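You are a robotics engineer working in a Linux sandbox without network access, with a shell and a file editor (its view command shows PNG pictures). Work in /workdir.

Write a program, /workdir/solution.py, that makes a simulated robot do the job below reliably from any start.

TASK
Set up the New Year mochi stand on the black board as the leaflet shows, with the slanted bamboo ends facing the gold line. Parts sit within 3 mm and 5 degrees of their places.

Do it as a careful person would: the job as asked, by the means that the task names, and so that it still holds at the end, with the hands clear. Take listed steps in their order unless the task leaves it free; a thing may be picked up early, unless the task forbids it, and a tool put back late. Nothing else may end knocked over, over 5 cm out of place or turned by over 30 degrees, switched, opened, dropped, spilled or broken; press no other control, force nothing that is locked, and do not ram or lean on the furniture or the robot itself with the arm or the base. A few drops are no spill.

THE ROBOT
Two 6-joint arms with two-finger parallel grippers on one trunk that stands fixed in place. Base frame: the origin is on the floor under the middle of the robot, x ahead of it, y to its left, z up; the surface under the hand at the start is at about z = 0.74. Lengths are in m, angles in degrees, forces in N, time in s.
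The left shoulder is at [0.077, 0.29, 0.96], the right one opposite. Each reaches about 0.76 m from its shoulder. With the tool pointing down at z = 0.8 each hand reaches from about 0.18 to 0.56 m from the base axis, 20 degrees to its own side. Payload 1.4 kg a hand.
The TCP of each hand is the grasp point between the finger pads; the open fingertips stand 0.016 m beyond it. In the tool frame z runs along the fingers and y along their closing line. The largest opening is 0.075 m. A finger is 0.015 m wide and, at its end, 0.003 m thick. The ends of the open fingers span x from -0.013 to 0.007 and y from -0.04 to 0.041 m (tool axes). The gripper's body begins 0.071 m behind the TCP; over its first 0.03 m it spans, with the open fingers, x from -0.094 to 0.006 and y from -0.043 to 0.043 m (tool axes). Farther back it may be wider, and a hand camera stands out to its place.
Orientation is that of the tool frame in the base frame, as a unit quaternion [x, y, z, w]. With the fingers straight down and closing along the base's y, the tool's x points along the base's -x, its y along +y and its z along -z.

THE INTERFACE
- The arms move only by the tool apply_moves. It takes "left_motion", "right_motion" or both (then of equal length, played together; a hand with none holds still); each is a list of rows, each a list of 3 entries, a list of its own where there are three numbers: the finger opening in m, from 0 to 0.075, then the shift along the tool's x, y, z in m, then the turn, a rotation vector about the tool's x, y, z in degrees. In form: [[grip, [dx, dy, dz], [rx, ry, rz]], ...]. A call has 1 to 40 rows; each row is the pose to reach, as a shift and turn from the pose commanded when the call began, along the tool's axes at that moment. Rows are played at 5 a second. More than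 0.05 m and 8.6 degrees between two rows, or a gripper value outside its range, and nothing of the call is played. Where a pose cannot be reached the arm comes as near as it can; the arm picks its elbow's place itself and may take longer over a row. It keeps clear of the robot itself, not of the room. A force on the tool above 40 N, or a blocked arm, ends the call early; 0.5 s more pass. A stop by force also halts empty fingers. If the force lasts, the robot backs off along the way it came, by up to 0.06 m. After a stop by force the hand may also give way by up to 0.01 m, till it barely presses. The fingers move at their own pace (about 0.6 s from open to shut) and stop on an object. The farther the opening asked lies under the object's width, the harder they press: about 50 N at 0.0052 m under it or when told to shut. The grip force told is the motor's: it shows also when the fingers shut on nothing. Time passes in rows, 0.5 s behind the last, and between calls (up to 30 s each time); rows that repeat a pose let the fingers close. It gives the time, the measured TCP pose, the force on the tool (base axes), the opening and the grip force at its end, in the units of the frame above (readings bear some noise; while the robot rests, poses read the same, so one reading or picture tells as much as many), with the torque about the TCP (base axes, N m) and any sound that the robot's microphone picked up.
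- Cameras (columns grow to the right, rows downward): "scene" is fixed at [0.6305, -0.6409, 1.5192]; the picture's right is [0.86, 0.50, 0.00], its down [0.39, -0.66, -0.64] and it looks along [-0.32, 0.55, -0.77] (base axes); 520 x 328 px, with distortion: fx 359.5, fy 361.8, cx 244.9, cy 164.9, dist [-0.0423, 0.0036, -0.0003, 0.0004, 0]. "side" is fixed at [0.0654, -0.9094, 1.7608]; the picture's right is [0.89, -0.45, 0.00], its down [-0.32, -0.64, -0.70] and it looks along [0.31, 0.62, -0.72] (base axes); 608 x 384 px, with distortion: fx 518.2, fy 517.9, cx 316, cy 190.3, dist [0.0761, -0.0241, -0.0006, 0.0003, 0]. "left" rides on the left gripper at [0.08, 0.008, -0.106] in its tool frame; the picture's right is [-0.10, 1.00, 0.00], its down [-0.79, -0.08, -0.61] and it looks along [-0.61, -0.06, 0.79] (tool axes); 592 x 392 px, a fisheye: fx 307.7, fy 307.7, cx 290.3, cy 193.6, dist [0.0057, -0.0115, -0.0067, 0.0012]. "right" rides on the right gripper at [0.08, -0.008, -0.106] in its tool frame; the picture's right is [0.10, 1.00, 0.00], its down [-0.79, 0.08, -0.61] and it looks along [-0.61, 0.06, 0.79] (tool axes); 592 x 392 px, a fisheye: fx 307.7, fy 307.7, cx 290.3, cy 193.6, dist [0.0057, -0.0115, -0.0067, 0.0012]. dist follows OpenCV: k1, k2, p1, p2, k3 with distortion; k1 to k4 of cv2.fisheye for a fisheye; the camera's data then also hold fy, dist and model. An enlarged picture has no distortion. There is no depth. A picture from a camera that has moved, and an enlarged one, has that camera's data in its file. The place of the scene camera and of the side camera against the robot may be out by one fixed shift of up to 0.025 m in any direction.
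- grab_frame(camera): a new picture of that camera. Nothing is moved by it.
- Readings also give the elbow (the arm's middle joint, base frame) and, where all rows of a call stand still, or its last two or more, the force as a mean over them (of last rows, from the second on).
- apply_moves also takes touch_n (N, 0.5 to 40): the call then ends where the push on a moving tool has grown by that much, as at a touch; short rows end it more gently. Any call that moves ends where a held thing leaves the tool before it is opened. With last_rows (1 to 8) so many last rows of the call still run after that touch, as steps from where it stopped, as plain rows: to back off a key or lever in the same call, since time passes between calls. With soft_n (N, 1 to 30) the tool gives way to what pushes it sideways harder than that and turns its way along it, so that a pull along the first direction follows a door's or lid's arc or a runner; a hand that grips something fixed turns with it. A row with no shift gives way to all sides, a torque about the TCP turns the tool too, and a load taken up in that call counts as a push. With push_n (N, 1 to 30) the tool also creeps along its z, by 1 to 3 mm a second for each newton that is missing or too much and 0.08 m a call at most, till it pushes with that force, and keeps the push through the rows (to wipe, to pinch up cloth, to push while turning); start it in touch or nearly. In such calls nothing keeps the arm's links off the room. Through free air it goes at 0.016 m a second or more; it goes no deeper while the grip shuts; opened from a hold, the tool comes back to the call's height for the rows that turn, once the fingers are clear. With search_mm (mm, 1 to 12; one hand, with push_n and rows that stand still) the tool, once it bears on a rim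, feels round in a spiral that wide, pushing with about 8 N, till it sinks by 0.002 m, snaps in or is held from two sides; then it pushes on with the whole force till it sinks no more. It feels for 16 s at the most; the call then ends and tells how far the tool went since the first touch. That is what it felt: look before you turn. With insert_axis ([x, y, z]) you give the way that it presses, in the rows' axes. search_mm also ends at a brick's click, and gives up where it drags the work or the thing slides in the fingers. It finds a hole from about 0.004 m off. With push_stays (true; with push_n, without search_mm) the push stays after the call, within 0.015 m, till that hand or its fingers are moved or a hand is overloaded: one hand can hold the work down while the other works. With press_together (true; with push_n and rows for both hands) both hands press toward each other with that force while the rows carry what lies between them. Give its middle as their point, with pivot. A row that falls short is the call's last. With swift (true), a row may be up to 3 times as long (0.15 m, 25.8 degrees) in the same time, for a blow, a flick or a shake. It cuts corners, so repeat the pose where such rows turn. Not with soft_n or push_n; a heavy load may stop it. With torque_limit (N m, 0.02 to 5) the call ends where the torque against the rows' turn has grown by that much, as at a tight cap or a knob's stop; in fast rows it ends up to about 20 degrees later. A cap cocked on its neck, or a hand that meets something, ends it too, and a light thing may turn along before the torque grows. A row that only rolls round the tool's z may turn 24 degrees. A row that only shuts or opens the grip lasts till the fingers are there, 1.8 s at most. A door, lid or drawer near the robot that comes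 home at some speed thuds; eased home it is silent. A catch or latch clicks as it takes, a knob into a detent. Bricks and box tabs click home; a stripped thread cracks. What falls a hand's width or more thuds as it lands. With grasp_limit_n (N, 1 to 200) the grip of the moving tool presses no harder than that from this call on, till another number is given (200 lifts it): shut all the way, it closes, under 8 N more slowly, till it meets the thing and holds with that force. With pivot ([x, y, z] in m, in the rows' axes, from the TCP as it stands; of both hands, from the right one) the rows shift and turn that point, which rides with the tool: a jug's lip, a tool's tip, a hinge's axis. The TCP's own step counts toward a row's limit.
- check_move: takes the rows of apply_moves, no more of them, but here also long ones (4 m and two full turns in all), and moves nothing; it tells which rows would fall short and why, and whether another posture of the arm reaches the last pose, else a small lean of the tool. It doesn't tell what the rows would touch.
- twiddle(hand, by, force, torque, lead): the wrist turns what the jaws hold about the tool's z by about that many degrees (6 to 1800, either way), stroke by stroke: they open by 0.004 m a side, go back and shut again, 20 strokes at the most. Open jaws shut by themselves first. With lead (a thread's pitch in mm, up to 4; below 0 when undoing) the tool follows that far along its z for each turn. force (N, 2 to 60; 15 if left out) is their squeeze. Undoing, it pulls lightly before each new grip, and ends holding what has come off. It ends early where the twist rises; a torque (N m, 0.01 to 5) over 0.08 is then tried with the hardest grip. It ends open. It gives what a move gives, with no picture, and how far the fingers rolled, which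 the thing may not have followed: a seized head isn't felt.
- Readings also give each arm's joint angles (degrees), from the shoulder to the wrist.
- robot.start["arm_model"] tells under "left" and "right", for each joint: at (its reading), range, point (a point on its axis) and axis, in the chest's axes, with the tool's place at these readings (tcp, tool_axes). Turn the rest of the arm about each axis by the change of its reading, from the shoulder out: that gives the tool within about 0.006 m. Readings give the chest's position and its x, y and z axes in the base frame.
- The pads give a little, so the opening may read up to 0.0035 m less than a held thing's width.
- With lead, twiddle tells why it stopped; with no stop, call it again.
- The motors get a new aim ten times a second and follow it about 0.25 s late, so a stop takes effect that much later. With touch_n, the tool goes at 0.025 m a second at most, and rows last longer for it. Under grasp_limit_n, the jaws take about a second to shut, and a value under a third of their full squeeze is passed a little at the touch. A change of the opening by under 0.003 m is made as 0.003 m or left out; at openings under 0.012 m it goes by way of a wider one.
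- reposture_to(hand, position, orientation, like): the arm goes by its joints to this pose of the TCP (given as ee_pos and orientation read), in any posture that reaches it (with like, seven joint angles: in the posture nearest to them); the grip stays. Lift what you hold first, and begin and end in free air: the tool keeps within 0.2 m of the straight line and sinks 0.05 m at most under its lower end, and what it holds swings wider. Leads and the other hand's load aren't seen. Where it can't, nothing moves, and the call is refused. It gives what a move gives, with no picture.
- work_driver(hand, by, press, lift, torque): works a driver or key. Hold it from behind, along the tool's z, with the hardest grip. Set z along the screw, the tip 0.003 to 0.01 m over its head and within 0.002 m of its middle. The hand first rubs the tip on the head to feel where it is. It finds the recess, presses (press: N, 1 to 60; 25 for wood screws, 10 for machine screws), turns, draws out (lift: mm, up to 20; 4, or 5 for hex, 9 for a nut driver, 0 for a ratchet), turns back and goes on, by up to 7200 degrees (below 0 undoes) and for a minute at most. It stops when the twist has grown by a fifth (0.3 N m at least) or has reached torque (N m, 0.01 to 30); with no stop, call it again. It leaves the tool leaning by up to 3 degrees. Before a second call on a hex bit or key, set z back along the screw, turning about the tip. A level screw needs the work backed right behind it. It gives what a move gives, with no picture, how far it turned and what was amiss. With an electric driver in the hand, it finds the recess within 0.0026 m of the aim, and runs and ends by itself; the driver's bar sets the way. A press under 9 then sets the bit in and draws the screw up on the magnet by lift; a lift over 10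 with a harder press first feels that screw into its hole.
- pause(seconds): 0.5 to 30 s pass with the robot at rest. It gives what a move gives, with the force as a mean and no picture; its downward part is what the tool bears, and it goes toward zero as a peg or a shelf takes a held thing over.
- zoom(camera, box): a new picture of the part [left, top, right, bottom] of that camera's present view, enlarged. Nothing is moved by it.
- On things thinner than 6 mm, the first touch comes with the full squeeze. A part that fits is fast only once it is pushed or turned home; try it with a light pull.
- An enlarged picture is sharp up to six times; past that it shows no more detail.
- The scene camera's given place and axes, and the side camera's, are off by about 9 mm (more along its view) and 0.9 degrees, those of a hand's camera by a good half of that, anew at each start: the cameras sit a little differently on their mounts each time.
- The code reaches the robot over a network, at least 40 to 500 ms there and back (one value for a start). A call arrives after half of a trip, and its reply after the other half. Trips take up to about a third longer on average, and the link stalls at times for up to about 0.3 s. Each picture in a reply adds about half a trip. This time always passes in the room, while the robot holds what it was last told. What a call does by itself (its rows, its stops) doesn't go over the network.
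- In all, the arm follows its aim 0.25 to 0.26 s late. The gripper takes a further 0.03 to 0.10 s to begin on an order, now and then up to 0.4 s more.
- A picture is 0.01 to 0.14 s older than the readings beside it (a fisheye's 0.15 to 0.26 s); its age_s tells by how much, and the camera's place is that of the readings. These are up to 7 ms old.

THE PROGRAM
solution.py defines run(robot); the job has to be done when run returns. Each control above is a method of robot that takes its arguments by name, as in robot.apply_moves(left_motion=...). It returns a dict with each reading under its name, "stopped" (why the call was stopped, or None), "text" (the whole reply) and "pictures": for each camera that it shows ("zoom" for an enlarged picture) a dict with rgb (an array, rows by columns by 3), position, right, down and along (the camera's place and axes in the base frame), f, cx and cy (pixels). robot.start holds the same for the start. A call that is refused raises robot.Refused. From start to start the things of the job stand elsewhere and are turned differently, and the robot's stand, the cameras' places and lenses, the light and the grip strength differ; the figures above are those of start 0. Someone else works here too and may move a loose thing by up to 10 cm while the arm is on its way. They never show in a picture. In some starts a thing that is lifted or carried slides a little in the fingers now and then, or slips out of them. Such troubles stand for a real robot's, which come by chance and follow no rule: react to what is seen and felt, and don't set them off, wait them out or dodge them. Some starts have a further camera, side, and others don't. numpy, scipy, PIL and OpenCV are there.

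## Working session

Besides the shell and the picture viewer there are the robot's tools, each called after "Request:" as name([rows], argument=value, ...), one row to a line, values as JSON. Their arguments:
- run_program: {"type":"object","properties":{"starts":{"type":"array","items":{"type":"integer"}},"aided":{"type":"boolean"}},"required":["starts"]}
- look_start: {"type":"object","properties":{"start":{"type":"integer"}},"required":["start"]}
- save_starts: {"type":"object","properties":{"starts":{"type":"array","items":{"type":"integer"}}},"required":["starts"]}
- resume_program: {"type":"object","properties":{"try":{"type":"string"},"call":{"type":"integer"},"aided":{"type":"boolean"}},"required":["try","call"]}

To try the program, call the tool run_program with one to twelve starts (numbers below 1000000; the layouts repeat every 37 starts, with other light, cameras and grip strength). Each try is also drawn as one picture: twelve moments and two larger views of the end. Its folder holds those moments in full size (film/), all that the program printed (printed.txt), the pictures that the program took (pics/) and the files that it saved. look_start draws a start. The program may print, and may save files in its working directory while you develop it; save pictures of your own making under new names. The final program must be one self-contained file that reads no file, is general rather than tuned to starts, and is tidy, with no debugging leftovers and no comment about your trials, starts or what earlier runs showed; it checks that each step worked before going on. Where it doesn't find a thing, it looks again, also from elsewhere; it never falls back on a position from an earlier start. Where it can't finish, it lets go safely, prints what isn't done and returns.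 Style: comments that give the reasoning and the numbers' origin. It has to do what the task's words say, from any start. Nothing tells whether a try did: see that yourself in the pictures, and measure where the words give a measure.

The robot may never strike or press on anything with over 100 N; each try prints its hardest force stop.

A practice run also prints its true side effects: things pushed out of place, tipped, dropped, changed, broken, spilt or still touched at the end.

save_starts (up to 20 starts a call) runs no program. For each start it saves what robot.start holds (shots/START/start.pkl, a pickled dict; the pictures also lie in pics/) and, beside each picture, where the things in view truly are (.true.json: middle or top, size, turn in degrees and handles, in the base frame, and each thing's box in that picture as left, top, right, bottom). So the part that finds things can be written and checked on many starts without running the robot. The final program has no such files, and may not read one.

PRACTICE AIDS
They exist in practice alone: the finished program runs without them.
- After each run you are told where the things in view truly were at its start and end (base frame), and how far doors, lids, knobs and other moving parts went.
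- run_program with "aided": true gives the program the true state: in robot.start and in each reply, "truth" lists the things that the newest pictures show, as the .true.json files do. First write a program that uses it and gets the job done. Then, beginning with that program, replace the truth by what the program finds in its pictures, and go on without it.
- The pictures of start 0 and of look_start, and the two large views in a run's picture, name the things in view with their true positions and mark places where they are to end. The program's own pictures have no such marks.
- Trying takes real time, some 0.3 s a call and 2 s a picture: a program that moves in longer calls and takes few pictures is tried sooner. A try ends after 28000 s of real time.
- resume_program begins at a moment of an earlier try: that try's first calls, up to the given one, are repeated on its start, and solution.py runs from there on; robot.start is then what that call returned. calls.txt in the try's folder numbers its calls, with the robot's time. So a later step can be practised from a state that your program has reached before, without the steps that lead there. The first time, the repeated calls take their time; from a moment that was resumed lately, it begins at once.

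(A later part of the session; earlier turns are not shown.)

```bash
cd /workdir; cat src/40_vision.py; sed -n 1,200p src/70_planning.py
```

```text
# ---------------------------------------------------------------- pictures, and fitting a shape's edges to them

# How the logarithm of (red, green, blue) changes from outside an edge to inside it. Ratios of
# colours don't change with the light, the exposure or the camera's colour cast.
LIGHT, DARK, RED, GREEN, WARM, COOL, PALE, ANY = range(8)
CONTRAST = np.array([[0.4, 0.4, 0.2], [-0.4, -0.4, -0.2], [1.2, -1.2, 0], [-1.5, 1.5, 0],
                     [1, 0, -1], [-1, 0, 1], [-0.4, 0, 1.1], [0, 0, 0]])
GAMMA = 1.7  # with this, blurred edges lie where they should


class View:
    """A picture with its lens, the camera's pose, and the things that may stand in the way."""

    def __init__(self, picture, camera, screens=()):
        self.rgb = np.asarray(picture["rgb"])
        self.camera, self.screens = camera, list(screens)
        self.f = np.array([picture["f"], picture.get("fy", picture["f"])])
        self.centre = np.array([picture["cx"], picture["cy"]])
        self.dist = np.r_[picture.get("dist", []), np.zeros(5)][:5]
        self.fisheye = picture.get("model") == "fisheye"
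        self.blurred = {0: (self.rgb.astype(np.float32) / 255) ** GAMMA}

    @property
    def eye(self):
        return self.camera[:3, 3]

    def distortion(self, r):
        k = self.dist
        return np.polyval([k[3], k[2], k[1], k[0], 1] if self.fisheye else [k[4], k[1], k[0], 1], np.minimum(r * r, 2))

    def project(self, P):
        C = (P - self.eye) @ self.camera[:3, :3]
        side = np.hypot(C[..., 0], C[..., 1]) + 1e-12
        r = np.arctan2(side, C[..., 2]) if self.fisheye else side / np.maximum(C[..., 2], 1e-4)
        return C[..., :2] * (r * self.distortion(r) / side)[..., None] * self.f + self.centre

    def rays(self, uv):
        xy = (uv - self.centre) / self.f
        r = seen = np.linalg.norm(xy, axis=-1, keepdims=True)
        for _ in range(6):
            r = seen / self.distortion(r)
        angle = r if self.fisheye else np.arctan(r)
        return np.concatenate([unit(xy) * np.sin(angle), np.cos(angle)], -1) @ self.camera[:3, :3].T

    def on_level(self, uv, z):
        rays = self.rays(uv)
        return self.eye + rays * (z - self.eye[2]) / np.minimum(rays[..., 2:], -1e-3)

    def shows(self, P, ignore=None):
        """Which points lie in the picture (a fisheye's is a disc of 57 degrees) with nothing known before them."""
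        uv, size = self.project(P), self.rgb.shape[1::-1]
        shown = np.all((uv > 3) & (uv < np.array(size) - 4), -1)
        shown &= unit(P - self.eye) @ self.camera[:3, 2] > np.cos(57 * DEG)
        for owner, T, solids, grow in self.screens:
            if owner is not ignore and shown.any():
                back = inv(T)
                for solid in solids:
                    shown[shown] = ~solid.hides(apply(back, self.eye), apply(back, P[shown]), grow)
        return shown

    def colours(self, uv, blur=0):
        """Linear colours at an array (rows, columns, 2) of pixels, from the picture blurred by 0, 1, 2, 4... pixels."""
        level = 0 if blur < 0.7 else 2 ** int(round(np.log2(max(blur, 1))))
        if level not in self.blurred:
            self.blurred[level] = cv2.GaussianBlur(self.blurred[0], None, level)
        return cv2.remap(self.blurred[level], uv.astype(np.float32), None, cv2.INTER_LINEAR,
                         borderMode=cv2.BORDER_REPLICATE)


def logs(colours):
    return np.log(colours + 0.012) / GAMMA  # the floor keeps the grain of black areas down


def edge_points(a, b, outward, kind, step):
    """Points one step apart along the lines from a to b; each row: place, direction, outward direction, kind."""
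    lengths = np.linalg.norm(b - a, axis=1)
    ends = np.cumsum(lengths)
    along = np.arange(step / 2, lengths.sum(), step)
    i = np.searchsorted(ends, along)
    direction = unit(b - a)[i]
    return np.c_[b[i] - direction * (ends[i] - along)[:, None], direction, outward[i], np.full(len(i), kind)]


def figure(corners, kind, step=2, hollow=False):
    """The border of a flat convex figure, given in mm; the kind tells how its inside (or, if hollow, its outside) looks."""
    a = np.asarray(corners, float) * MM
    b = np.roll(a, -1, 0)
    away, along = a - a.mean(0), unit(b - a)
    outward = unit(away - along * (away * along).sum(1)[:, None])
    return edge_points(a, b, -outward if hollow else outward, kind, step * MM)


def rectangle(x, y, z):
    return [(x[0], y[0], z), (x[1], y[0], z), (x[1], y[1], z), (x[0], y[1], z)]


def ellipse(centre, u, v, sides=48):
    angles = np.arange(sides)[:, None] * 2 * np.pi / sides
    return centre + np.cos(angles) * u + np.sin(angles) * v


class Shape:
    """What a thing looks like: painted or sharp edges, bodies whose outlines show, and the solids it is made of."""

    def __init__(self, solids, marks=(), outlines=(), step=2):
        self.solids, self.outlines, self.step = solids, outlines, step * MM
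        self.marks = np.vstack([np.zeros((0, 10)), *marks])
        self.corners = np.vstack([solid.points for solid in solids])

    def edges(self, view, T):
        """The edge points that the view should show if the shape stands at T, and what share that is of all."""
        eye = apply(inv(T), view.eye)
        E = np.vstack([self.marks[:0]] + [edge_points(*body.outline(eye), kind, self.step) for body, kind in self.outlines])
        E = E[(E[:, 2] > self.corners[:, 2].min() + 0.1 * MM) | (E[:, 8] > -0.2)]  # a foot is lost in its shadow
        if np.linalg.norm(eye) / view.f[0] > 0.3 * MM:
            E = E[(E[:, 9] != PALE) | (E[:, 8] > -0.05)]  # and so is a white underside, unless much enlarged
        E = np.vstack([self.marks, E])
        for solid in self.solids:
            E = E[~solid.hides(eye, E[:, :3], -0.15 * MM)]
        E = np.c_[apply(T, E[:, :3]), E[:, 3:6] @ T[:3, :3].T, E[:, 6:9] @ T[:3, :3].T, E[:, 9]]
        shown = view.shows(E[:, :3], self)
        return E[shown], shown.sum() / max(len(E), 1)


class Sighting:
    """The picture's profiles across a shape's expected edges, and how the edges would shift with its pose."""
    TAPS = np.arange(-16, 17)

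    def __init__(self, view, shape, T, reach, seat=np.eye(4)):
        E, self.share = shape.edges(view, T @ seat)
        P, self.kind = E[:, :3], E[:, 9].astype(int)
        self.uv = view.project(P)
        shift = np.stack([view.project(P + d) - self.uv for d in np.eye(3) * 1e-5], -1) * 1e5
        along = unit(np.einsum("nij,nj->ni", shift, E[:, 3:6]))
        across = along[:, ::-1] * [-1, 1]
        self.across = across * np.sign(np.einsum("ni,nij,nj->n", across, shift, E[:, 6:9]) + 1e-9)[:, None]
        gain = np.einsum("ni,nij->nj", self.across, shift)
        self.count = len(E)
        if self.count < 12:
            return
        # Offsets count in pixels, or in the shapes' own accuracy of 0.35 mm where a pixel is finer than that.
        grain = max(1, 0.35 * MM * np.linalg.norm(gain, axis=1).mean())
        self.J = np.c_[gain, np.cross(P - T[:3, 3], gain)] / grain
        self.step = max(0.5, 2.5 * np.sqrt(np.mean(np.sum((self.J @ reach) ** 2, 1))) / 14)
        pitch = self.step * grain
        taps = self.uv[:, None] + self.TAPS[:, None] * pitch * self.across[:, None]
        self.profile = sum(view.colours(taps + k * pitch * 2 * along[:, None], 0.7 * pitch) for k in (-1, 0, 1)) / 3
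        change = self.slope(logs(self.profile))
        wanted = np.einsum("ntc,nc->nt", change, CONTRAST[self.kind])
        other = np.linalg.norm(change, axis=2) * np.where(self.kind >= PALE, 0.6, 0.12)[:, None]
        self.strength = np.maximum(wanted, other)  # an edge of another kind counts too, but far less

    @staticmethod
    def slope(values):
        return values[:, :-4] + values[:, 1:-3] / 2 - values[:, 3:-1] / 2 - values[:, 4:]

    def vote(self, nudges):
        """How well each nudge of the pose lays the edges on changes of the right kind."""
        merit = self.strength / (self.strength + 0.25)
        taps = np.clip(np.rint(self.J @ nudges.T / self.step).astype(int) + 14, 0, 28)
        return np.take_along_axis(merit, taps, 1).mean(0)

    def nearest(self):
        """For each point: the offset of the best edge near it, in pixels, and how clear that edge is (0 to 1)."""
        s, rows = self.strength, np.arange(self.count)
        peak = np.zeros(s.shape, bool)
        peak[:, 2:-2] = (s[:, 2:-2] >= s[:, 1:-3]) & (s[:, 2:-2] > s[:, 3:-1])
        rank = peak * np.sqrt(s) * np.exp(-(self.TAPS[2:-2] / 8.0) ** 2)
        j = np.clip(rank.argmax(1), 2, 26)
        clear = np.clip(s[rows, j] * peak[rows, j] / 0.15 - 0.2, 0, 1)
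        # The logarithm draws an edge toward its dark side, so its exact place comes from the linear colours.
        change = self.slope(self.profile)
        linear = np.einsum("ntc,nc->nt", change, change[rows, j])
        for _ in range(2):
            j = np.clip(j + np.argmax([linear[rows, j + k] for k in (-1, 0, 1)], 0) - 1, 1, 27)
        a, b, c = (linear[rows, j + k] for k in (-1, 0, 1))
        return (j - 14 + np.clip((a - c) / np.minimum(2 * (a - 2 * b + c), -1e-12), -1, 1)) * self.step, clear


Fit = collections.namedtuple("Fit", "pose information quality count share")
TRIALS = np.random.default_rng(0).normal(size=(1500, 6)) * np.linspace(0, 1.3, 1500)[:, None] ** 0.3


def fit(views, shape, T, spread, riders=()):
    """The shape's pose, from a guess that is off by about the spread. Riders are further shapes, with their poses on it.
    Votes over random nudges find the right edges; robust least squares then lays the shape on them.
    The quality is the share of the expected edge points that have a clear edge within a pixel."""
    guess, prior, reach = T, inv(spread @ spread.T), spread.copy()
    fine_rounds = 0
    while fine_rounds < 3:
        sightings = [Sighting(view, member, T, reach, seat) for view in views for member, seat in [(shape, np.eye(4)), *riders]]
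        sightings = [s for s in sightings if s.count >= 12]
        if not sightings:
            return Fit(T, np.zeros((6, 6)), 0.0, 0, 0.0)
        if max(s.step for s in sightings) > 0.5:
            nudges = TRIALS @ reach.T
            strayed = (offset(T, guess) + nudges) @ inv(spread).T
            votes = np.average([s.vote(nudges) for s in sightings], 0, [s.count for s in sightings])
            votes -= 0.002 * np.sum(strayed ** 2, 1)
            T = nudged(T, nudges[np.argsort(votes)[-5:]].mean(0))
        else:
            J, d = np.vstack([s.J for s in sightings]), np.zeros(6)
            found, clear = np.hstack([s.nearest() for s in sightings])
            for scale in (3, 2, 1.4, 1, 1)[2 * (fine_rounds > 0):]:
                weight = clear / (1 + ((found - J @ d) / scale) ** 2) ** 2
                information = J.T @ (J * weight[:, None])
                trust = max(1, len(J) / 60) * prior  # neighbouring points err together, so only some 60 count
                d = np.linalg.solve(information + trust, J.T @ (weight * found) - trust @ offset(T, guess))
            T, fine_rounds = nudged(T, d), fine_rounds + 1
        reach *= 0.5
    return Fit(T, information, np.mean(clear * (np.abs(found - J @ d) < 1)), len(J), max(s.share for s in sightings))


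def spread(across, up, lean, yaw):
    """Uncertainty of a pose, from mm and degrees: each column is a nudge by which it is likely to be off."""
    return np.diag([across * MM, across * MM, up * MM, lean * DEG, lean * DEG, yaw * DEG])


def spread_about(T, frame, shifts, turns):
    """The same for a pose that shifts along the axes of another frame, and turns about them."""
    axes = frame[:3, :3]
    return np.block([[axes * shifts * MM, np.cross(axes.T, (T - frame)[:3, 3]).T * turns * DEG],
                     [np.zeros((3, 3)), axes * turns * DEG]])


def climb(views, shape, T, spread, riders=()):
    """Fits again from each result for as long as that helps, which carries a poor guess farther."""
    best = fit(views, shape, T, spread, riders)
    for _ in range(3):
        found = best if best.quality > 0.85 else fit(views, shape, best.pose, spread, riders)
        if found.quality < best.quality + 0.02:
            break
        best = found
    return best


# A patch of colour that gives a thing away: weights that make its colour, as against the table's,
# exceed 1; its height over the thing's foot in mm; and the least and most area it shows, in mm squared.
Patch = collections.namedtuple("Patch", "colour height areas")
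IS_RED, IS_WHITE, IS_ORANGE = CONTRAST[RED] / 0.55, CONTRAST[PALE] / 0.55, CONTRAST[WARM] / 0.33
IS_GREEN, IS_DARK = np.array([-1, 2, -1]) / 0.45, CONTRAST[DARK] / 0.25


def patches(view, patch, level):
    """The middles of such patches in the view, if they lie on that level. Dark ones are not sought on known things."""
    table = np.mgrid[0.3:0.62:0.02, -0.5:0.5:0.02, TABLE_Z:1].reshape(3, -1).T
    table = table[view.shows(table)]
    if not len(table):
        return table
    colour = logs(view.blurred[0]) - np.median(logs(view.colours(view.project(table)[None], 2))[0], 0)
    mask = (colour @ patch.colour > 1).astype(np.uint8)
    if patch.colour is IS_DARK:
        v, u = np.nonzero(mask)
        mask[v, u] = view.shows(view.on_level(np.c_[u, v], TABLE_Z - 0.01))
        mask = cv2.morphologyEx(mask, cv2.MORPH_OPEN, np.ones((3, 3)))
    size = 9 if patch.colour is IS_DARK or patch.height > 100 else 3  # joins a pedestal's faces, a fan's ribs
    _, _, stats, middles = cv2.connectedComponentsWithStats(cv2.morphologyEx(mask, cv2.MORPH_CLOSE, np.ones((size, size))))
    P = view.on_level(middles, level)
    areas = stats[:, cv2.CC_STAT_AREA] * (np.linalg.norm(P - view.eye, axis=1) / view.f[0] / MM) ** 2
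    return P[(areas > patch.areas[0]) & (areas < patch.areas[1])]


# ---------------------------------------------------------------- clearance, ways and plans

HOVER = 22 * MM      # a part's foot above the mouth of its place; slow descents this long land best
TRAVEL_ROOM = 0.022  # beside a moving arm, which trails its aim and cuts corners
TRAVEL_SPEED = 25 * DEG
LINK_RADIUS = 0.04
# The controller keeps this far from the axes of the other upper arm, forearm and wrist, as check_move shows.
LINK_GUARDS = 0.14, 0.11, 0.095
TRUNK = [cuboid((-200, 145), (-400, 400), (0, 930)), cuboid((-100, 115), (-100, 100), (930, 1700))]
# Other people's things stand farther along the bench, none within 0.58 m of the board's middle.
NEIGHBOURS = [cuboid((-300, 400), y, (-22, 80)) for y in ((570, 1200), (-1200, -570))]
NEIGHBOURS += [cuboid((80, 400), (540, 1200), (-22, 250))]

# A part's way to a goal with one grip. Sink: how deep it goes in there. Taker: the other hand's move, at a hand-over.
Move = collections.namedtuple("Move", "cost arm grip width goal sink taker", defaults=[None, 0, None])


def cheapest(moves):
    return min([Move(np.inf, None, None, None), *moves], key=lambda move: move.cost)


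def hand_bodies(tool, opening):
    """The hand as posed groups of solids, the camera last."""
    fingers = [(tool @ pose(p=(0, side * opening / 2, 0)), finger) for finger, side in zip(FINGERS, (1, -1))]
    return fingers + [(tool, PALM), (tool, CAMERA)]


def link_points(arm, joints):
    """The elbow, the middle of the forearm, and the two joints of the wrist."""
    points = arm.kin.links(joints)[1]
    return np.stack([points[..., 2, :], points[..., 2:4, :].mean(-2), points[..., 3, :], points[..., 4, :]], -2)


def arm_bodies(arm, joints, opening, radii=LINK_GUARDS):
    ball = lathe([(450, -1000), (1050, -420), (1050, 420), (450, 1000)], sides=8).points
    points = arm.kin.links(joints)[1]
    links = [Solid(np.vstack([radius * ball + points[i], radius * ball + points[i + 1]])) for i, radius in enumerate(radii, 1)]
    return [(np.eye(4), links)] + hand_bodies(arm.tool(joints), opening)


def arm_distances(arm, joints, opening, bodies, load=None, care=1):
    """Distances as above for the arm at a stack of joint angles; the load is points in the tool frame."""
    hand, needs = HAND_POINTS + HAND_SIDES * np.reshape(opening, (-1, 1, 1)) / 2, care * HAND_ROOM
    if load is not None:
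        hand, needs = np.vstack([hand[0], load]), np.r_[needs, np.zeros(len(load))]
    points = np.concatenate([apply(arm.tool(joints), hand), link_points(arm, joints)], -2)
    return distances(points, np.r_[needs, np.full(4, LINK_RADIUS)], bodies)


def stand_off(part, T, tool):
    """Where the hand starts toward a grip: halfway between above it and behind it, 25 mm over the part's top."""
    way = unit(UP - tool[..., :3, 2] - tool[..., :3, 1] * tool[..., 2:3, 1])  # in the plane between the fingers
    rise = apply(T, part.box)[..., 2].max(-1) - tool[..., 2, 3] + 0.016 * np.abs(tool[..., 2, 2]) + 0.025
    return shifted(tool, way * (rise / np.maximum(way[..., 2], 0.3))[..., None])


class Scene:
    """What is known of the bench, and what the arms can do on it."""

    def __init__(self, arms):
        self.arms, self.parts = arms, parts_in_order()
        arms[1].other, arms[0].other = arms
        self.board = Thing("board", board_shape(), Patch(IS_RED, 8, (600, 3500)))
        self.leaflet, self.holder = Thing("leaflet", leaflet_shape()), Thing("fan holder", holder_shape())
        self.fan = next(part for part in self.parts if part.name == "fan")

    def due(self):
        return next((part for part in self.parts if not part.done), None)

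    def carry_loads(self):
        for arm in self.arms:
            if arm.load:
                arm.load.pose = arm.tool() @ arm.hold

    def things(self, without=()):
        self.carry_loads()
        return [thing for thing in (self.board, self.leaflet, self.holder, *self.parts)
                if thing.pose is not None and thing not in without]

    def bodies(self, without=()):
        found = [(thing.pose, thing.shape.solids) for thing in self.things(without)] + [(np.eye(4), TRUNK)]
        if self.board.pose is not None:
            found.append((standing(*self.board.pose[:3, 3]), NEIGHBOURS))
        return found

    def bodies_for(self, arm):
        """All that this arm must keep off, the other arm included, and the points of its own load."""
        other = arm.other
        load = arm.load and apply(arm.hold, arm.load.points)
        return self.bodies([arm.load]) + arm_bodies(other, other.joints(), other.grip), load

    # Ways

    def way(self, arm, goal):
        """The shortest clear way to these joint angles, by way of poses above and behind its ends: its corners
        and its speed. Where no roomy way exists, one with half the room is taken at half the speed."""
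        start = arm.joints()
        bodies, load = self.bodies_for(arm)
        ends = np.array([start, goal])
        end_room = arm_distances(arm, ends, arm.grip, bodies, load)
        known = {}

        def clear(a, b, care):
            if (a.tobytes(), b.tobytes()) not in known:
                path = np.linspace(a, b, int(np.abs(b - a).max() / (2 * DEG)) + 2)
                gone = np.linalg.norm(arm.tool(path)[:, None, :3, 3] - arm.tool(ends)[:, :3, 3], axis=-1)
                known[a.tobytes(), b.tobytes()] = gone[..., None], arm_distances(arm, path, arm.grip, bodies, load)
            gone, room = known[a.tobytes(), b.tobytes()]
            # Near its ends a way may be as tight as they are.
            return np.all(room >= np.minimum((end_room - 2 * MM + 0.2 * care ** 2 * gone).min(1), care * TRAVEL_ROOM))

        def corners(joints):
            T = arm.tool(joints)
            back = unit((arm.kin.base - T[:3, 3]) * (1, 1, 0))
            shifts = np.array([up * UP + b * back for up in (0.03, 0.06, 0.1, 0.15, 0.21) for b in (0, 0.04, 0.09, 0.16)])
            found = arm.joints_for(shifted(T, shifts))
            found[:, 3] = np.minimum(found[:, 3], 80 * DEG)  # high up, the hand has to lean forward
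            return [joints, *found[arm.room(found) > 3 * DEG]]

        def length(way):
            return np.linalg.norm(np.diff(way, axis=0) * (1, 1, 1, 0.5, 0.5, 0.3), axis=1).sum()

        ways = sorted(((start, a, b, goal) for a in corners(start) for b in corners(goal)), key=length)
        for care, way in itertools.product((1, 0.5), ways):
            if clear(*way[:2], care) and clear(*way[2:], care) and clear(*way[1:3], care):
                return np.array(way), care * TRAVEL_SPEED
        return None

    def viewpoints(self, arm, points, distance, without=()):
        """Poses of the tool from which the camera sees these points from that far, clear of its fingers.
        Each has a cost that grows with what is hidden, and as the arm nears a joint's end or a thing."""
        headings, tilts = np.mgrid[-100:101:12.5, -30:51:10].reshape(2, -1) * DEG
        R, seat = turn(2, headings) @ turn(1, -tilts) @ FINGERS_DOWN, arm.seat()
        tools = pose(R, points.mean(0) - R @ apply(seat, distance * unit(np.array([0, -0.25, 1]))))
        joints, (bodies, _) = arm.joints_for(tools), self.bodies_for(arm)
        able = arm.room(joints) > 6 * DEG
        gaps = arm_distances(arm, joints[able], OPEN, bodies).min(-1) if able.any() else []
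        other, found = arm.other, []
        screens = self.bodies(without) + arm_bodies(other, other.joints(), other.width, [LINK_RADIUS] * 3)
        for T, q, gap in zip(tools[able], joints[able], gaps):
            if gap > 0.015:
                eye = (T @ seat)[:3, 3]
                hidden = np.any([solid.hides(apply(inv(B), eye), apply(inv(B), points), 0) for B, solids in screens for solid in solids], 0)
                found.append((3 * hidden.mean() + np.exp(-arm.room(q) / (15 * DEG)) + 40 * (FAR - gap), T))
        return found

    # Plans

    def effort(self, arm, part, T, grips, widths, bodies):
        """How awkward it is to take or leave a part at T with these grips: infinite if impossible, else a sum
        that grows as joints near their ends, as the hand leans, and as it nears something. Without bodies,
        only the joints are judged. T may be a stack."""
        tools = T @ grips
        # The grip is judged a little raised, as the fingertips may brush what the part stands on.
        stations = np.stack([shifted(tools, 3 * MM * UP), stand_off(part, T, tools), shifted(tools, (part.sink + HOVER) * UP)])
        joints = arm.joints_for(stations)
        room = arm.room(joints).min(0)
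        cost = 2 * np.exp(-np.maximum(room, 0) / (6 * DEG)) + 0.2 * ((lean_of(-tools) - 15 * DEG) / (45 * DEG)) ** 2
        # An arm that is nearly straight is soft up and down and can hardly correct its reach.
        cost = np.where(room > 2.5 * DEG, cost + 2 * np.exp(-np.maximum(joints[0, ..., 2] - 20 * DEG, 0) / (12 * DEG)), np.inf)
        able = np.isfinite(cost)
        if bodies and able.any():
            openings = opening_for(np.broadcast_to(widths, able.shape)[able])
            ways = np.stack([joints[0][able], (joints[0][able] + joints[1][able]) / 2, joints[1][able]])
            gaps = arm_distances(arm, ways, openings, bodies, care=part.care).min(0)
            cost[able] += np.where(gaps.min(-1) > 0, np.exp(-np.maximum(gaps, 0) / (5 * MM)).sum(-1), np.inf)
        return cost

    def efforts(self, part, poses, grips, widths):
        """The efforts by pose, arm and grip."""
        bodies = self.bodies([part])
        return np.array([[self.effort(arm, part, T, grips, widths, bodies) for arm in self.arms] for T in poses])

    def vacant(self, part, T):
        """Whether the part's twin, if it has one, is elsewhere than at T."""
        return all(np.linalg.norm((other.pose - T)[:3, 3]) > 0.03 for other in self.things([part]) if other.name == part.name)

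    def free_places(self, part):
        return np.array([T for T in self.board.pose @ part.places if self.vacant(part, T)])

    def drift_below(self, part):
        """How far the part that carries this one in the stack stands off its own place."""
        n = self.parts.index(part)
        return (self.parts[n - 1].pose - self.board.pose)[:3, 3] * (1, 1, 0) if 0 < n < 5 and self.parts[n - 1].done else np.zeros(3)

    def misplacement(self, part, seen):
        """How far a part seen there is from the nearest of its places, as a share of the 3 mm and 5 degrees allowed.
        In the stack, it has to suit both the board and the part below."""
        if part is self.fan and self.in_slot(seen):  # the slot holds its foot to 0.5 mm and its heading to 4 degrees
            return lean_of(seen) * part.middle[2] / (3 * MM)
        middle = pose(p=part.middle)
        misses = np.array([offset(part.alike(seen, T) @ middle, T @ middle) for T in self.free_places(part)])
        misses[:, 2] /= 2  # heights are measured less well, and only tell whether it has gone home
        misses[:, :3] = max(misses[:, :3], misses[:, :3] - self.drift_below(part), key=np.linalg.norm)
        return np.maximum(np.linalg.norm(misses[:, :3], axis=1) / (3 * MM), np.linalg.norm(misses[:, 3:], axis=1) / (5 * DEG)).min()

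    def free_spots(self, part, rest=np.eye(4)):
        """Poses on the table, in front of the board or beside it, where a part can be set down in this way.
```

```bash
cd /workdir; sed -n 200,400p src/70_planning.py; cat src/50_shapes.py | sed -n 1,282p | head -c 17000
```

```text
        """Poses on the table, in front of the board or beside it, where a part can be set down in this way.
        They leave a hand room round the part that is due."""
        board = self.board.pose[:3, 3] * (1, 1, 0)
        spots = board + np.mgrid[-0.17:0.06:0.02, -0.36:0.37:0.02, TABLE_Z:1].reshape(3, -1).T
        radius = np.linalg.norm(apply(rest, part.points)[:, :2], axis=1).max()
        room = distances(spots[:, None] + 0.015 * UP, radius, self.bodies([part]))[:, 1:].min(1) > 0.018
        room &= spots[:, 0] - radius > board[0] - 0.21
        if self.due() is not part and self.due().pose is not None:
            room &= np.linalg.norm(spots - self.due().pose[:3, 3], axis=1) > 0.15
        return pose(turn(2, np.arange(0, 360, 15) * DEG), spots[room, None]).reshape(-1, 4, 4) @ rest

    def hand_with(self, part):
        return next((arm for arm in self.arms if arm.load is part), None)

    def on_board(self, part):
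        """Whether a part is on or over the board. The fan's slot is near the edge, and it is brought there from beyond."""
        foot = apply(inv(self.board.pose), part.pose[:3, 3]) * (1, 1, 0)
        return self.board.shape.solids[0].distance(foot) < (0.025 if part is self.fan else 1e-6)

    def in_holder(self):
        return (self.holder.pose is not None and not self.hand_with(self.fan)
                and near(self.fan.pose, self.holder.pose @ IN_HOLDER, 8, 10))

    def in_slot(self, T):
        return near(T, self.board.pose @ self.fan.places[0], 3, 6)

    def footed(self, T):
        """Of the fan it is chiefly the leaf that shows. Where a fit has the foot at the depth of the slot but over
        a millimetre beside it, the lean is what is wrong: this pose has the leaf where it was, and the foot in the slot."""
        miss = (self.board.pose @ self.fan.places[0] - T)[:3, 3]
        if abs(miss[2]) > 3 * MM or np.linalg.norm(miss) > 6 * MM:
            return T
        leaf = pose(p=apply(T, LEAF_HEIGHT * UP))
        return leaf @ pose(rotm(np.cross(miss - np.clip(miss, -MM, MM), UP) / LEAF_HEIGHT)) @ inv(leaf) @ T

    def bedded(self, part, T, eye):
        """A mochi that has been gripped stays narrower, and so seems farther off. On the stack its height is known:
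        this pose is moved to it along the line of sight, unless that is so flat that the height tells nothing."""
        miss, sight = (self.board.pose @ part.places[0] - T)[:3, 3], unit(apply(T, part.middle) - eye)
        if abs(miss[2]) > 6 * MM or np.linalg.norm(miss) > 0.02:
            return T
        return shifted(T, sight * miss[2] * sight[2] / (sight[2] ** 2 + 0.03))

    def tipped_in_slot(self):
        """Whether the fan is off its place chiefly because it leans forward or back."""
        forward, sideways = np.abs(self.fan.pose[2, :2])
        return self.in_slot(self.fan.pose) and forward > max(sideways, 1 * DEG)

    def topmost(self, part):
        """The highest part that rests on this one, or the part itself."""
        pile = [other for other in self.parts if other.pose is not None and not other.lost
                and np.linalg.norm((other.pose - part.pose)[:2, 3]) < 0.035]
        return max(pile, key=lambda other: apply(other.pose, other.middle)[2])

    def holds(self, part):
        """The grips that a part's next move can begin with: their costs for each arm, their poses, their widths."""
        hand = self.hand_with(part)
        if hand:
            costs = np.array([[0 if arm is hand else np.inf] for arm in self.arms])
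            return costs, inv(hand.hold)[None], np.array([hand.span])
        return self.efforts(part, [part.pose], part.grips, part.widths)[0] + part.doubts, part.grips, part.widths

    def plan(self, part, direct=True):
        """The next move of a part: to its place if one grip serves at both ends, else to a change of grip."""
        places, held = shifted(self.free_places(part), self.drift_below(part) / 2), self.hand_with(part)
        here, grips, widths = self.holds(part)
        there = self.efforts(part, places, grips, widths)
        k, a, g = np.unravel_index(np.argmin(here + there), there.shape)
        moves = [Move(here[a, g] + there[k, a, g], self.arms[a], grips[g], widths[g], places[k], part.sink)] * direct
        firsts = self.easiest(here, grips, widths)
        if cheapest(moves).cost > 4:
            if held:
                there = self.efforts(part, places, part.grips, part.widths)
            seconds = self.easiest(there.min(0) + part.doubts, part.grips, part.widths)
            if part is self.fan:
                moves += self.hand_overs(part, firsts, seconds)
            else:
                moves += self.relays(part, firsts, self.free_spots(part), seconds)
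        if np.isinf(cheapest(moves).cost) and lean_of(part.pose) > 20 * DEG:
            moves = self.rightings(part, firsts)
        if np.isfinite(cheapest(moves).cost):
            return cheapest(moves)
        if held:
            return self.way_out(part)
        raise NoGrip(f"no grip takes the {part.name} toward its place")

    def rightings(self, part, firsts):
        """Moves that stand a fallen part up on the table, or turn it as it lies so that a hand then can."""
        moves = self.relays(part, firsts, self.free_spots(part)) if part is not self.fan else []
        if np.isfinite(cheapest(moves).cost):
            return moves
        tilts = np.arctan2(-part.grips[:, 2, 0], -part.grips[:, 2, 2]) / DEG
        leans = np.where((tilts > 0) & (tilts < (115 if part is self.fan else 55)), lean_of(-part.pose @ part.grips), np.inf)
        seconds = self.easiest(np.array([leans, leans]), part.grips, part.widths)
        return self.relays(part, firsts, self.free_spots(part, part.resting(part.pose[:3, :3])), seconds)

    def hindrance(self, part):
        """A part on the table without which this one could be taken."""
        loose = [other for other in self.parts if not (other.done or other.pose is None or other in (part, self.fan))]
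        for other in sorted(loose, key=lambda other: np.linalg.norm((other.pose - part.pose)[:3, 3]))[:3]:
            T, other.pose = other.pose, None
            try:
                self.plan(part)
                return other
            except NoGrip:
                continue
            finally:
                other.pose = T
        raise NoGrip(f"no grip takes the {part.name} toward its place")

    def way_out(self, part):
        """The move that leaves a held part safely: the fan in its holder, any other on the table."""
        to_holder = part is self.fan and self.holder.pose is not None
        spots = (self.holder.pose @ IN_HOLDER)[None] if to_holder else self.free_spots(part)
        move = cheapest(self.relays(part, self.easiest(*self.holds(part)), spots))
        if np.isinf(move.cost):
            raise NoGrip(f"there is no place to set the {part.name} down")
        return move._replace(sink=HOLDER_DEPTH * to_holder)

    def steadying(self):
        """The best way to have the fingers on both faces of the fan's leaf as it stands in its slot."""
        costs, grips, widths = self.holds(self.fan)
        move = cheapest(self.easiest(np.where(widths < 5 * MM, costs, np.inf), grips, widths))
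        if np.isinf(move.cost):
            raise NoGrip("no hand gets to the fan's leaf")
        return move

    def easiest(self, costs, grips, widths):
        return [Move(costs[a, g], self.arms[a], grips[g], widths[g])
                for a in (0, 1) for g in np.argsort(costs[a])[:12] if np.isfinite(costs[a, g])]

    def costs_at(self, part, moves, spots, bodies=None):
        return np.array([move.cost + self.effort(move.arm, part, spots, move.grip, move.width, bodies) for move in moves])

    def relays(self, part, firsts, spots, seconds=None):
        """The best move with one of the first grips to one of the spots, where one of the second can take over."""
        def costs(spots, bodies):
            onward = 0 if seconds is None else self.costs_at(part, seconds, spots, bodies).min(0)
            return self.costs_at(part, firsts, spots, bodies) + onward

        if not firsts or seconds == [] or not len(spots):
            return []
        # Clearance is slow to work out, so that is done for a sample of the spots that the joints allow.
        rough = costs(spots, None).min(0)
        order = np.argsort(rough)[:np.isfinite(rough).sum() + 1]
        spots = spots[order[np.unique((np.linspace(0, 0.7, 60) ** 2 * len(order)).astype(int))]]
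        total = costs(spots, self.bodies([part]))
        i, k = np.unravel_index(np.argmin(total), total.shape)
        return [firsts[i]._replace(cost=total[i, k] + 1, goal=spots[k])]

    def hand_overs(self, part, firsts, seconds):
        """The fan can't stand by itself, so it goes from hand to hand in the air, low over the table.
        One that is picked up lying is passed leaning, as no hand gets low enough to hold it upright."""
        leans = (0, 25, 50) if not firsts or lean_of(-firsts[0].grip) > 65 * DEG else (0,)
        spots = np.array([standing(x, y, z, yaw * DEG) for x in np.arange(0.36, 0.49, 0.04) for y in np.arange(-0.24, 0.25, 0.06)
                          for z in (0.78, 0.82, 0.86) for yaw in range(-60, 61, 15)])
        spots = np.vstack([spots @ pose(p=FAN_HUB * MM) @ pose(turn(1, lean * DEG)) @ pose(p=-FAN_HUB * MM) for lean in leans])
        bodies = self.bodies([part])
        spots = spots[distances(apply(spots, part.points), 0, bodies).min(1) > 0.035]
        pairs = [(giver, taker, min(self.passing(part, giver, taker), self.passing(part, taker, giver)))
                 for giver in firsts for taker in seconds if giver.arm is not taker.arm]
        pairs = [(giver._replace(cost=giver.cost + 1 + 4 * np.exp(-gap / (5 * MM))), taker) for giver, taker, gap in pairs if gap > 2 * MM]
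        moves = []
        for giver, taker in sorted(pairs, key=lambda pair: pair[0].cost + pair[1].cost)[:12]:
            rough = self.costs_at(part, [giver, taker], spots).sum(0)
            best = spots[np.argsort(rough + 4 * spots[:, 2, 3])[:40]]
            total = self.costs_at(part, [giver, taker], best, bodies).sum(0) + 4 * (best[:, 2, 3] - 0.78)
            for k in np.argsort(total)[:np.isfinite(total).sum()]:
                joints = [move.arm.joints_for(best[k] @ move.grip) for move in (giver, taker)]
                links = distances(link_points(taker.arm, joints[1]), LINK_RADIUS, arm_bodies(giver.arm, joints[0], giver.width))
                if links[1:].min() > 0.015:
                    moves.append(giver._replace(cost=total[k], goal=best[k], taker=taker))
                    break
        return moves

    @staticmethod
    def passing(part, moving, still):
        """The clearance between an open hand on its way to or from a part and the hand that holds it."""
        away = (stand_off(part, np.eye(4), moving.grip) - moving.grip)[:3, 3]
        tools = np.array([shifted(moving.grip, share * away) for share in (0, 0.15, 0.4)])
        hand = apply(tools, HAND_POINTS + HAND_SIDES * opening_for(moving.width) / 2)
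        return distances(hand, HAND_ROOM / 2, hand_bodies(still.grip, still.width))[:, 1:].min()


# ---------------------------------------------------------------- the things and the hand
# Sizes are in mm, measured in close pictures from several sides. A part's origin is the middle of
# its foot, and its axes are the board's once it stands in its place: x away from the gold line.

def square(half, z):
    return rectangle((-half, half), (-half, half), z)


def circle(radius, z, x=0, y=0):
    return ellipse([x, y, z], [radius, 0, 0], [0, radius, 0])


def quarters(points):
    return [np.array(points, float) @ turn(2, k * np.pi / 2).T for k in range(4)]


def octagon(half, corner, z):
    return np.vstack(quarters([(half, -corner, z), (half, corner, z)]))


def stroke(a, b, outward, kind, step=2):
    return edge_points(MM * np.array([a]), MM * np.array([b]), unit(np.array([outward], float)), kind, step * MM)


def board_shape():
    """The origin is the middle of the red block, on the board's top face."""
    slab = cuboid((-70, 82), (-130, 130), (-22, 0))
    block = Solid(MM * np.vstack([square(22.2, 0), square(22.2, 8.6), square(21, 10)]))
    gold = [figure(circle(r, 0.5, y=y), WARM, 3, hollow=r < 22) for y in (-98, 98) for r in (24.1, 19.9)]
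    gold += [figure(rectangle((-64.1, -59.7), (-122.2, 122.2), 0.5), WARM, 4)]
    gold += [figure(rectangle((62, 70.2), y, 0.5), WARM) for y in ((7.6, 20.1), (-20.1, -7.6))]
    return Shape([slab, block], gold, [(block, RED), (slab, COOL)], 3)


def pedestal_shape():
    section = (28, 0), (28, 48), (24.4, 48), (23.05, 47.2), (23.05, 0)
    walls = [Solid(MM * wall) for wall in quarters([(x, s * x, z) for s in (1, -1) for x, z in section])]
    marks = [figure(square(28, 48), LIGHT), figure(square(23.05, 47.2), LIGHT, hollow=True)]
    marks += [figure(dot, RED, 1.5) for dot in quarters(ellipse([28.2, 0, 24], [0, 9.1, 0], [0, 0, 9.1]))]
    marks += [stroke(a, b, a * [1, 1, 0], ANY) for a, b in quarters([(28, 28, 2), (28, 28, 46)])]
    return Shape(walls, marks)


def dish_shape():
    outer, inner = octagon(52, 36.4, 26), octagon(48.7, 33.95, 26)
    walls = [Solid(MM * np.array([(x, y, z) for x, y, _ in (outer[i - 1], outer[i], inner[i - 1], inner[i])
                                  for z in (8.2, 26)])) for i in range(8)]
    floor = Solid(MM * np.vstack([octagon(52, 36.4, 8.2), octagon(52, 36.4, 11.9)]))
    marks = [figure(outer, LIGHT, 3), figure(inner, LIGHT, 3, hollow=True), figure(octagon(52, 36.4, 8.2), ANY, 3)]
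    marks += [figure(np.vstack(quarters([(r, 0, 12.4)])), RED, 3, hollow=r < 40) for r in (47.4, 39)]
    return Shape(walls + [floor, cuboid((-22, 22), (-22, 22), (0, 8.2))], marks)


def mochi_shape(radius, height):
    """Two quarter ellipses that meet at 0.45 of the height, between a flat foot and a flat top."""
    arc = np.linspace(0, np.pi / 2, 7)
    profile = [(0.89 + 0.11 * np.cos(a), 0.45 - 0.375 * np.sin(a)) for a in arc[::2]]
    profile += [(0.52 + 0.48 * np.cos(a), 0.45 + 0.567 * np.sin(a)) for a in arc[1:]]
    body = lathe(np.array(profile) * (radius, height), sides=40)
    return Shape([body], outlines=[(body, PALE)], step=1.5)


def squashed(shape, direction, ratio):
    """A mochi in the grip: it narrows along the closing line and keeps its other sizes."""
    body = Solid(shape.corners @ (np.eye(3) - (1 - ratio) * np.outer(direction, direction)))
    return Shape([body], outlines=[(body, PALE)], step=1.5)


def orange_shape():
    body = lathe([(9.7, 0), (15.4, 9.9), (15.55, 15.75), (12.6, 22.65), (8.4, 24.5)], sides=40)
    leaf = Solid(MM * np.array([(s * half, -along, z) for along, half in ((0, 0), (5, 4.05), (11.1, 3.6), (15.1, 0))
                                for s in (1, -1) for z in (25.8, 26.4)]))
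    return Shape([body, leaf], outlines=[(body, WARM), (leaf, GREEN)], step=1)


def posy_shape():
    pot = lathe([(18, 0), (18, 29.4), (17.3, 30.1)], sides=32)
    stalks, marks = [], [figure(circle(16.9, 30.3), GREEN)]
    for z, way in itertools.product((13.5, 22.5), (1, -1)):  # the two cords round the pot
        marks.append(figure(circle(18.3, z + way), DARK))
        marks[-1][:, 6:9] = way * UP
    for middle in (6.9, 0, 92.3), (-4.16, 6.62, 74.3), (-4.16, -6.62, 62.3):
        def cut(r, middle=np.array(middle)):
            return ellipse(middle, [r, 0, 1.486 * r], [0, r, 0], 24)
        stalks.append(Solid(MM * np.vstack([cut(6.1), cut(6.1) * [1, 1, 0] + [0, 0, 30.1]])))
        marks += [figure(cut(r) + [0, 0, 0.2], LIGHT, 1.5, hollow=r < 5) for r in (6, 3.76)]
    return Shape([pot] + stalks, marks, [(stalk, GREEN) for stalk in stalks] + [(pot, ANY)])


FAN_HUB = np.array([0, 0, 108.3])
LEAF_HEIGHT = 135 * MM  # of the leaf's middle over the fan's foot


def fan_shape():
    """The leaf has ten ribs, red and gold by turns, with the two middle ones red."""
    angles = np.linspace(-65, 65, 11) * DEG
    rim = FAN_HUB + 52 * np.c_[0 * angles, np.sin(angles), np.cos(angles)]
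    leaf = Solid(MM * np.vstack([np.vstack([rim, FAN_HUB]) + [x, 0, 0] for x in (1.5, -1.5)]))
    stem = cuboid((-2, 2), (-5, 5), (0, 116))
    marks = [stroke(0.7 * FAN_HUB + 0.3 * rim[i] + [x, 0, 0], rim[i] + [x, 0, 0],
                    way * np.array([0, np.cos(angles[i]), -np.sin(angles[i])]), RED, 3)
             for x in (1.6, -1.6) for i, way in zip((1, 2, 3, 4, 6, 7, 8, 9), itertools.cycle((1, -1)))]
    return Shape([leaf, stem], marks, [(leaf, WARM), (stem, RED)])


IN_HOLDER, HOLDER_DEPTH = standing(0, 0, 7 * MM), 27 * MM  # the fan's pose in its stone holder, and how deep that is


def holder_shape():
    stone = cuboid((-28, 28), (-33, 33), (0, 34))
    return Shape([stone], outlines=[(stone, COOL)])


def leaflet_shape():
    tent = Solid(MM * np.array([(x, y, z) for y in (-210, 210) for x, z in ((-96.5, 0), (96.5, 0), (0, 265))]))
    face = [(-95.8, -210, 2), (-95.8, 210, 2), (0, 210, 265), (0, -210, 265)]
    return Shape([tent], [figure(np.array(face) - [0.5, 0, 0], PALE, 6)])


# The hand, in the tool frame. The fingers are given shut; the first lies on the side of +y.
FINGER_SECTIONS = (16, -6.4, 2.7), (-11.3, -25, 7.5), (-38, -46, 18.7), (-57, -94, 26), (-72, -94, 26)  # z, back, thickness
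FINGERS = [[Solid(MM * np.array([(x, side * y, z) for z, back, thick in sections for x in (7, back) for y in (0, thick)]))
            for sections in (FINGER_SECTIONS[:2], FINGER_SECTIONS[1:3], FINGER_SECTIONS[2:])] for side in (1, -1)]
TIP_CORNERS = MM * np.array([(7, 0, 16), (-6.4, 0, 16)])
PALM = [cuboid((-94, 13), (-44, 44), (-100, -70)), lathe([(32, -200), (32, -100)], (-44, 0), 8)]
CAMERA = [cuboid((-10, 102), (-24, 24), (-150, -103))]


def fingers_shape():
    """The outline of the open fingers, as their own camera sees it."""
    path = np.array([(-41.3, 37.5, -35), (-6.4, 37.5, 15.9), (7, 37.5, 15.5), (7, 40.2, 15.5), (7, 45, -11.3), (7, 54.9, -35)])
    outward = np.array([(-1, 0, 1), (0, 0, 1), (0, 0, 1), (0, 3, 1), (0, 3, 1)])
    marks = [stroke(path[i] * mirror, path[i + 1] * mirror, outward[i] * mirror, DARK, step)
             for mirror in ((1, 1, 1), (1, -1, 1)) for i, step in enumerate((2, 0.8, 0.4, 1.5, 1.5))]
    return Shape(PALM, marks)


def hand_points():
    """Points on the hand for clearance: the place with shut fingers, the side to which it moves as they open, and
    the room it needs, which grows away from the fingertips, as the error of the hand's direction does."""
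    groups = [(solid.surface(step), side) for finger, side in zip(FINGERS, (1, -1))
              for solid, step in zip(finger, (6 * MM, 12 * MM, 24 * MM))]
    groups += [(solid.surface(16 * MM), 0) for solid in PALM + CAMERA]
    points = np.vstack([group for group, _ in groups])
    sides = np.concatenate([np.full(len(group), side) for group, side in groups])
    return points, np.outer(sides, (0, 1, 0)), 0.06 * np.linalg.norm(points - (0, 0, 0.012), axis=1)


HAND_POINTS, HAND_SIDES, HAND_ROOM = hand_points()


# ---------------------------------------------------------------- the parts and how to hold them

GAP = 7 * MM  # between each open finger and the part


def opening_for(width):
    return np.minimum(width + 2 * GAP, OPEN)


def pinch(point, heading, tilt, depth, floor=0):
    """The tool's pose for a grip at a point of a part (mm), that deep between the pads. The fingers close
    level, across the heading, and lean that far along it (degrees); their tips stay above the floor."""
    R = turn(2, heading * DEG) @ turn(1, -tilt * DEG) @ FINGERS_DOWN
    T = pose(R, MM * (np.array(point) - R @ (-0.3 * depth, 0, 16 - depth)))
    return shifted(T, max(0, floor * MM - apply(T, TIP_CORNERS)[:, 2].min()) * UP)


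def round_grips(width, height, depth, floor, headings, tilts=range(-20, 51, 10)):
    return [(pinch((0, 0, height), heading, tilt, depth, floor), width) for heading in headings for tilt in tilts]


def pedestal_wall_grips():
    """By one wall, the hand reaches farther and needs less room."""
    return [(pinch(turn(2, wall * DEG) @ (25.5, 4 * way, 44), wall + 90 * way, tilt, 5), 5)
            for wall in range(0, 360, 90) for way in (1, -1) for tilt in (15, 45, 52)]


def dish_grips():
    """The dish is too wide for the hand, so it is held by its wall; the walls at the corners lie farther out."""
    return [(pinch(turn(2, wall * DEG) @ (60.5 if wall % 90 else 50.35, 0, 20), wall + way, tilt, 5, 15), 3.5)
            for wall in range(0, 360, 45) for way in (90, -90) for tilt in range(-20, 51, 10)]


def fan_grips():
    """By the faces of the leaf, from above or from either side; by a corner of it, which leaves room for
    the other hand; or by the stem's edges, which reaches farther."""
    grips = []
    for way, tilt in itertools.product((1, -1), range(-95, 96, 5)):
        for radius, spoke, depth in [(30, np.clip(tilt, -45, 45), 12)] + [(39, 51 * np.sign(tilt), 10)] * (abs(tilt) >= 35):
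            grips.append((pinch(FAN_HUB + turn(0, way * spoke * DEG) @ (0, 0, radius), 90 * way, tilt, depth), 3))
    return grips + [(pinch((0, 0, z), heading, tilt, 6), 10) for heading in (0, 180) for z, tilt in ((72, 60), (72, 70), (80, 75))]


def flat_fan_grips():
    """By the edges of a stem that lies on the table. It is 4 mm thick, so the fingertips aim 1 mm into the table."""
    tools = [pinch((0, 0, z), 180 * (tilt < 0), tilt, 0) for z in (60, 80) for tilt in (70, 88, 110, -70, -88)]
    return [(shifted(T, (3 * MM - apply(T, TIP_CORNERS)[:, 0].max(), 0, 0)), 10) for T in tools]


class Thing:
    def __init__(self, name, shape, patch=None):
        self.name, self.shape, self.patch, self.pose = name, shape, patch, None
        self.box = np.array(list(itertools.product(*zip(shape.corners.min(0), shape.corners.max(0)))))
        points = np.vstack([solid.surface(8 * MM) for solid in shape.solids])
        self.points = points[np.unique(np.floor(points / (8 * MM)), axis=0, return_index=True)[1]]


class Part(Thing):
    """A part of the stand. Places: its foot on the board (mm). Turns: how many headings look the same.
    Sink: how deep it goes into or over what carries it (mm). Squeeze: the grip's limit (N).
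    Leans: how it can lie after a fall (degrees); the spare grips are for that."""

    def __init__(self, name, shape, patch, places, turns, sink, squeeze, grips, leans=(), spare=()):
        super().__init__(name, shape, patch)
        self.turns, self.sink, self.squeeze, self.free_shape = turns, sink * MM, squeeze, shape
        self.places = np.array([standing(*MM * np.array(place), k * 2 * np.pi / turns)
                                for place in places for k in range(turns)])
        tools, widths = map(np.array, zip(*grips, *spare))
        hands = apply(tools, HAND_POINTS + HAND_SIDES * opening_for(MM * widths)[:, None, None] / 2)
        clear = distances(hands, HAND_ROOM, [(np.eye(4), shape.solids)])[:, 1] > 0
        clear &= PALM[0].distance(apply(inv(tools), shape.corners)).min(1) > 8 * MM
        self.grips, self.widths = tools[clear], MM * widths[clear]
        # What speaks against each grip, for each arm; it grows when a move with that grip fails.
        self.doubts = np.array([[0.0] * len(grips) + [2.0] * len(spare)] * 2)[:, clear]
        self.middle = self.box.mean(0) * UP
        self.leans, self.soft = leans, "mochi" in name
        self.done, self.lost = False, False
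        self.care = 1  # the share of its usual room that the hand keeps when it takes or leaves this part
        self.tries, self.miss = 0, np.inf  # how often it was put in its place, and its last misplacement there

    def allowance(self):
        """The misplacement that is put up with, as a share of the 3 mm and 5 degrees allowed. A third is left
        for the error of measuring; after five tries that margin is given up, after eight the trying."""
        return 0.67 if self.tries < 6 else 1 if self.tries < 9 else 3

    def doubt(self, arm, grip):
        apart = offset(self.grips, grip) / ([15 * MM] * 3 + [25 * DEG] * 3)
        self.doubts[int(arm.side == "right")] += np.exp(-np.sum(apart ** 2, 1))

    def alike(self, T, other):
        """Of the poses that look like T, the one whose heading is nearest to another pose's."""
        turned = yaw_of(inv(T) @ other)
        return T @ standing(0, 0, 0, turned - (0 if self.turns > 4 else wrap(turned, 2 * np.pi / self.turns)))

    def resting(self, R):
        """The poses in which the part, turned by a stack of rotations, rests on the level 0, its patch over the origin."""
        lowest = (R[..., 2, :] @ self.shape.corners.T).min(-1)
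        return pose(R, -R[..., 2] * (1, 1, 0) * self.patch.height * MM - lowest[..., None] * UP)

    def rests(self, lean):
        """The ways to rest with this lean, 30 degrees apart: rolled so that it lies lowest, and in any heading."""
        rolls = self.resting(turn(1, lean * DEG) @ turn(2, np.arange(0, 360 // self.turns, 30) * DEG))
        rolls = rolls[rolls[:, 2, 3] < rolls[:, 2, 3].min() + 1.5 * MM]
        return (pose(turn(2, np.arange(0, 360 if lean else 1, 30) * DEG))[:, None] @ rolls).reshape(-1, 4, 4)

    def tumbled(self, T):
        """All the ways to rest with the middle where it is at T."""
        rests = np.vstack([self.rests(lean) for lean in (0, *self.leans)])
        return shifted(rests, ((T - rests) @ pose(p=self.middle))[:, :3, 3])


def parts_in_order():
    """The parts in the leaflet's order. Soft food keeps a dent from 7 N on, and the grip passes a low limit a little."""
    return [Part("pedestal", pedestal_shape(), Patch(IS_DARK, 30, (900, 7000)), [(0, 0, 0)], 4, 10, 25,
                 round_grips(56, 28, 14, 10, range(0, 360, 90), range(-20, 31, 10)),  # leaning farther, the camera loses its rim
                 [90], round_grips(56, 24, 10, 0, range(0, 360, 90), (40, 50, 60, 88, 110, -70)) + pedestal_wall_grips()),
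            Part("dish", dish_shape(), Patch(IS_WHITE, 13, (700, 4000)), [(0, 0, 40.5)], 4, 8, 50, dish_grips()),
            Part("large mochi", mochi_shape(29, 23), Patch(IS_WHITE, 12, (900, 3500)), [(0, 0, 52.5)], 20, 0, 2.5,
                 round_grips(57, 10, 7, 3.5, range(0, 360, 18))),
            Part("small mochi", mochi_shape(22, 19), Patch(IS_WHITE, 10, (500, 2200)), [(0, 0, 75.8)], 20, 0, 2.5,
                 round_grips(43, 8, 6, 3, range(0, 360, 18))),
            Part("orange", orange_shape(), Patch(IS_ORANGE, 11, (200, 1500)), [(0, 0, 93.6)], 1, 0, 3,
                 round_grips(30, 13, 7, 4, range(18, 378, 36)),
                 [60, 90, 113], round_grips(30, 13, 7, 4, range(0, 360, 30), (65, 88, 125, -70, -100))),
            Part("fan", fan_shape(), Patch(IS_RED, 122, (700, 5500)), [(66, 0, -16.2)], 1, 17, 50,
                 fan_grips(), [90], flat_fan_grips()),
            *(Part("posy", posy_shape(), Patch(IS_GREEN, 52, (300, 2500)), [(0, 98, -6.3), (0, -98, -6.3)], 1, 7, 25,
                   round_grips(36, 19, 8, 10, range(0, 360, 15), range(10, 61, 10)),
                   [90], round_grips(36, 19, 8, 10, range(0, 360, 20), (88, 110, -70))) for _ in range(2))]
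```

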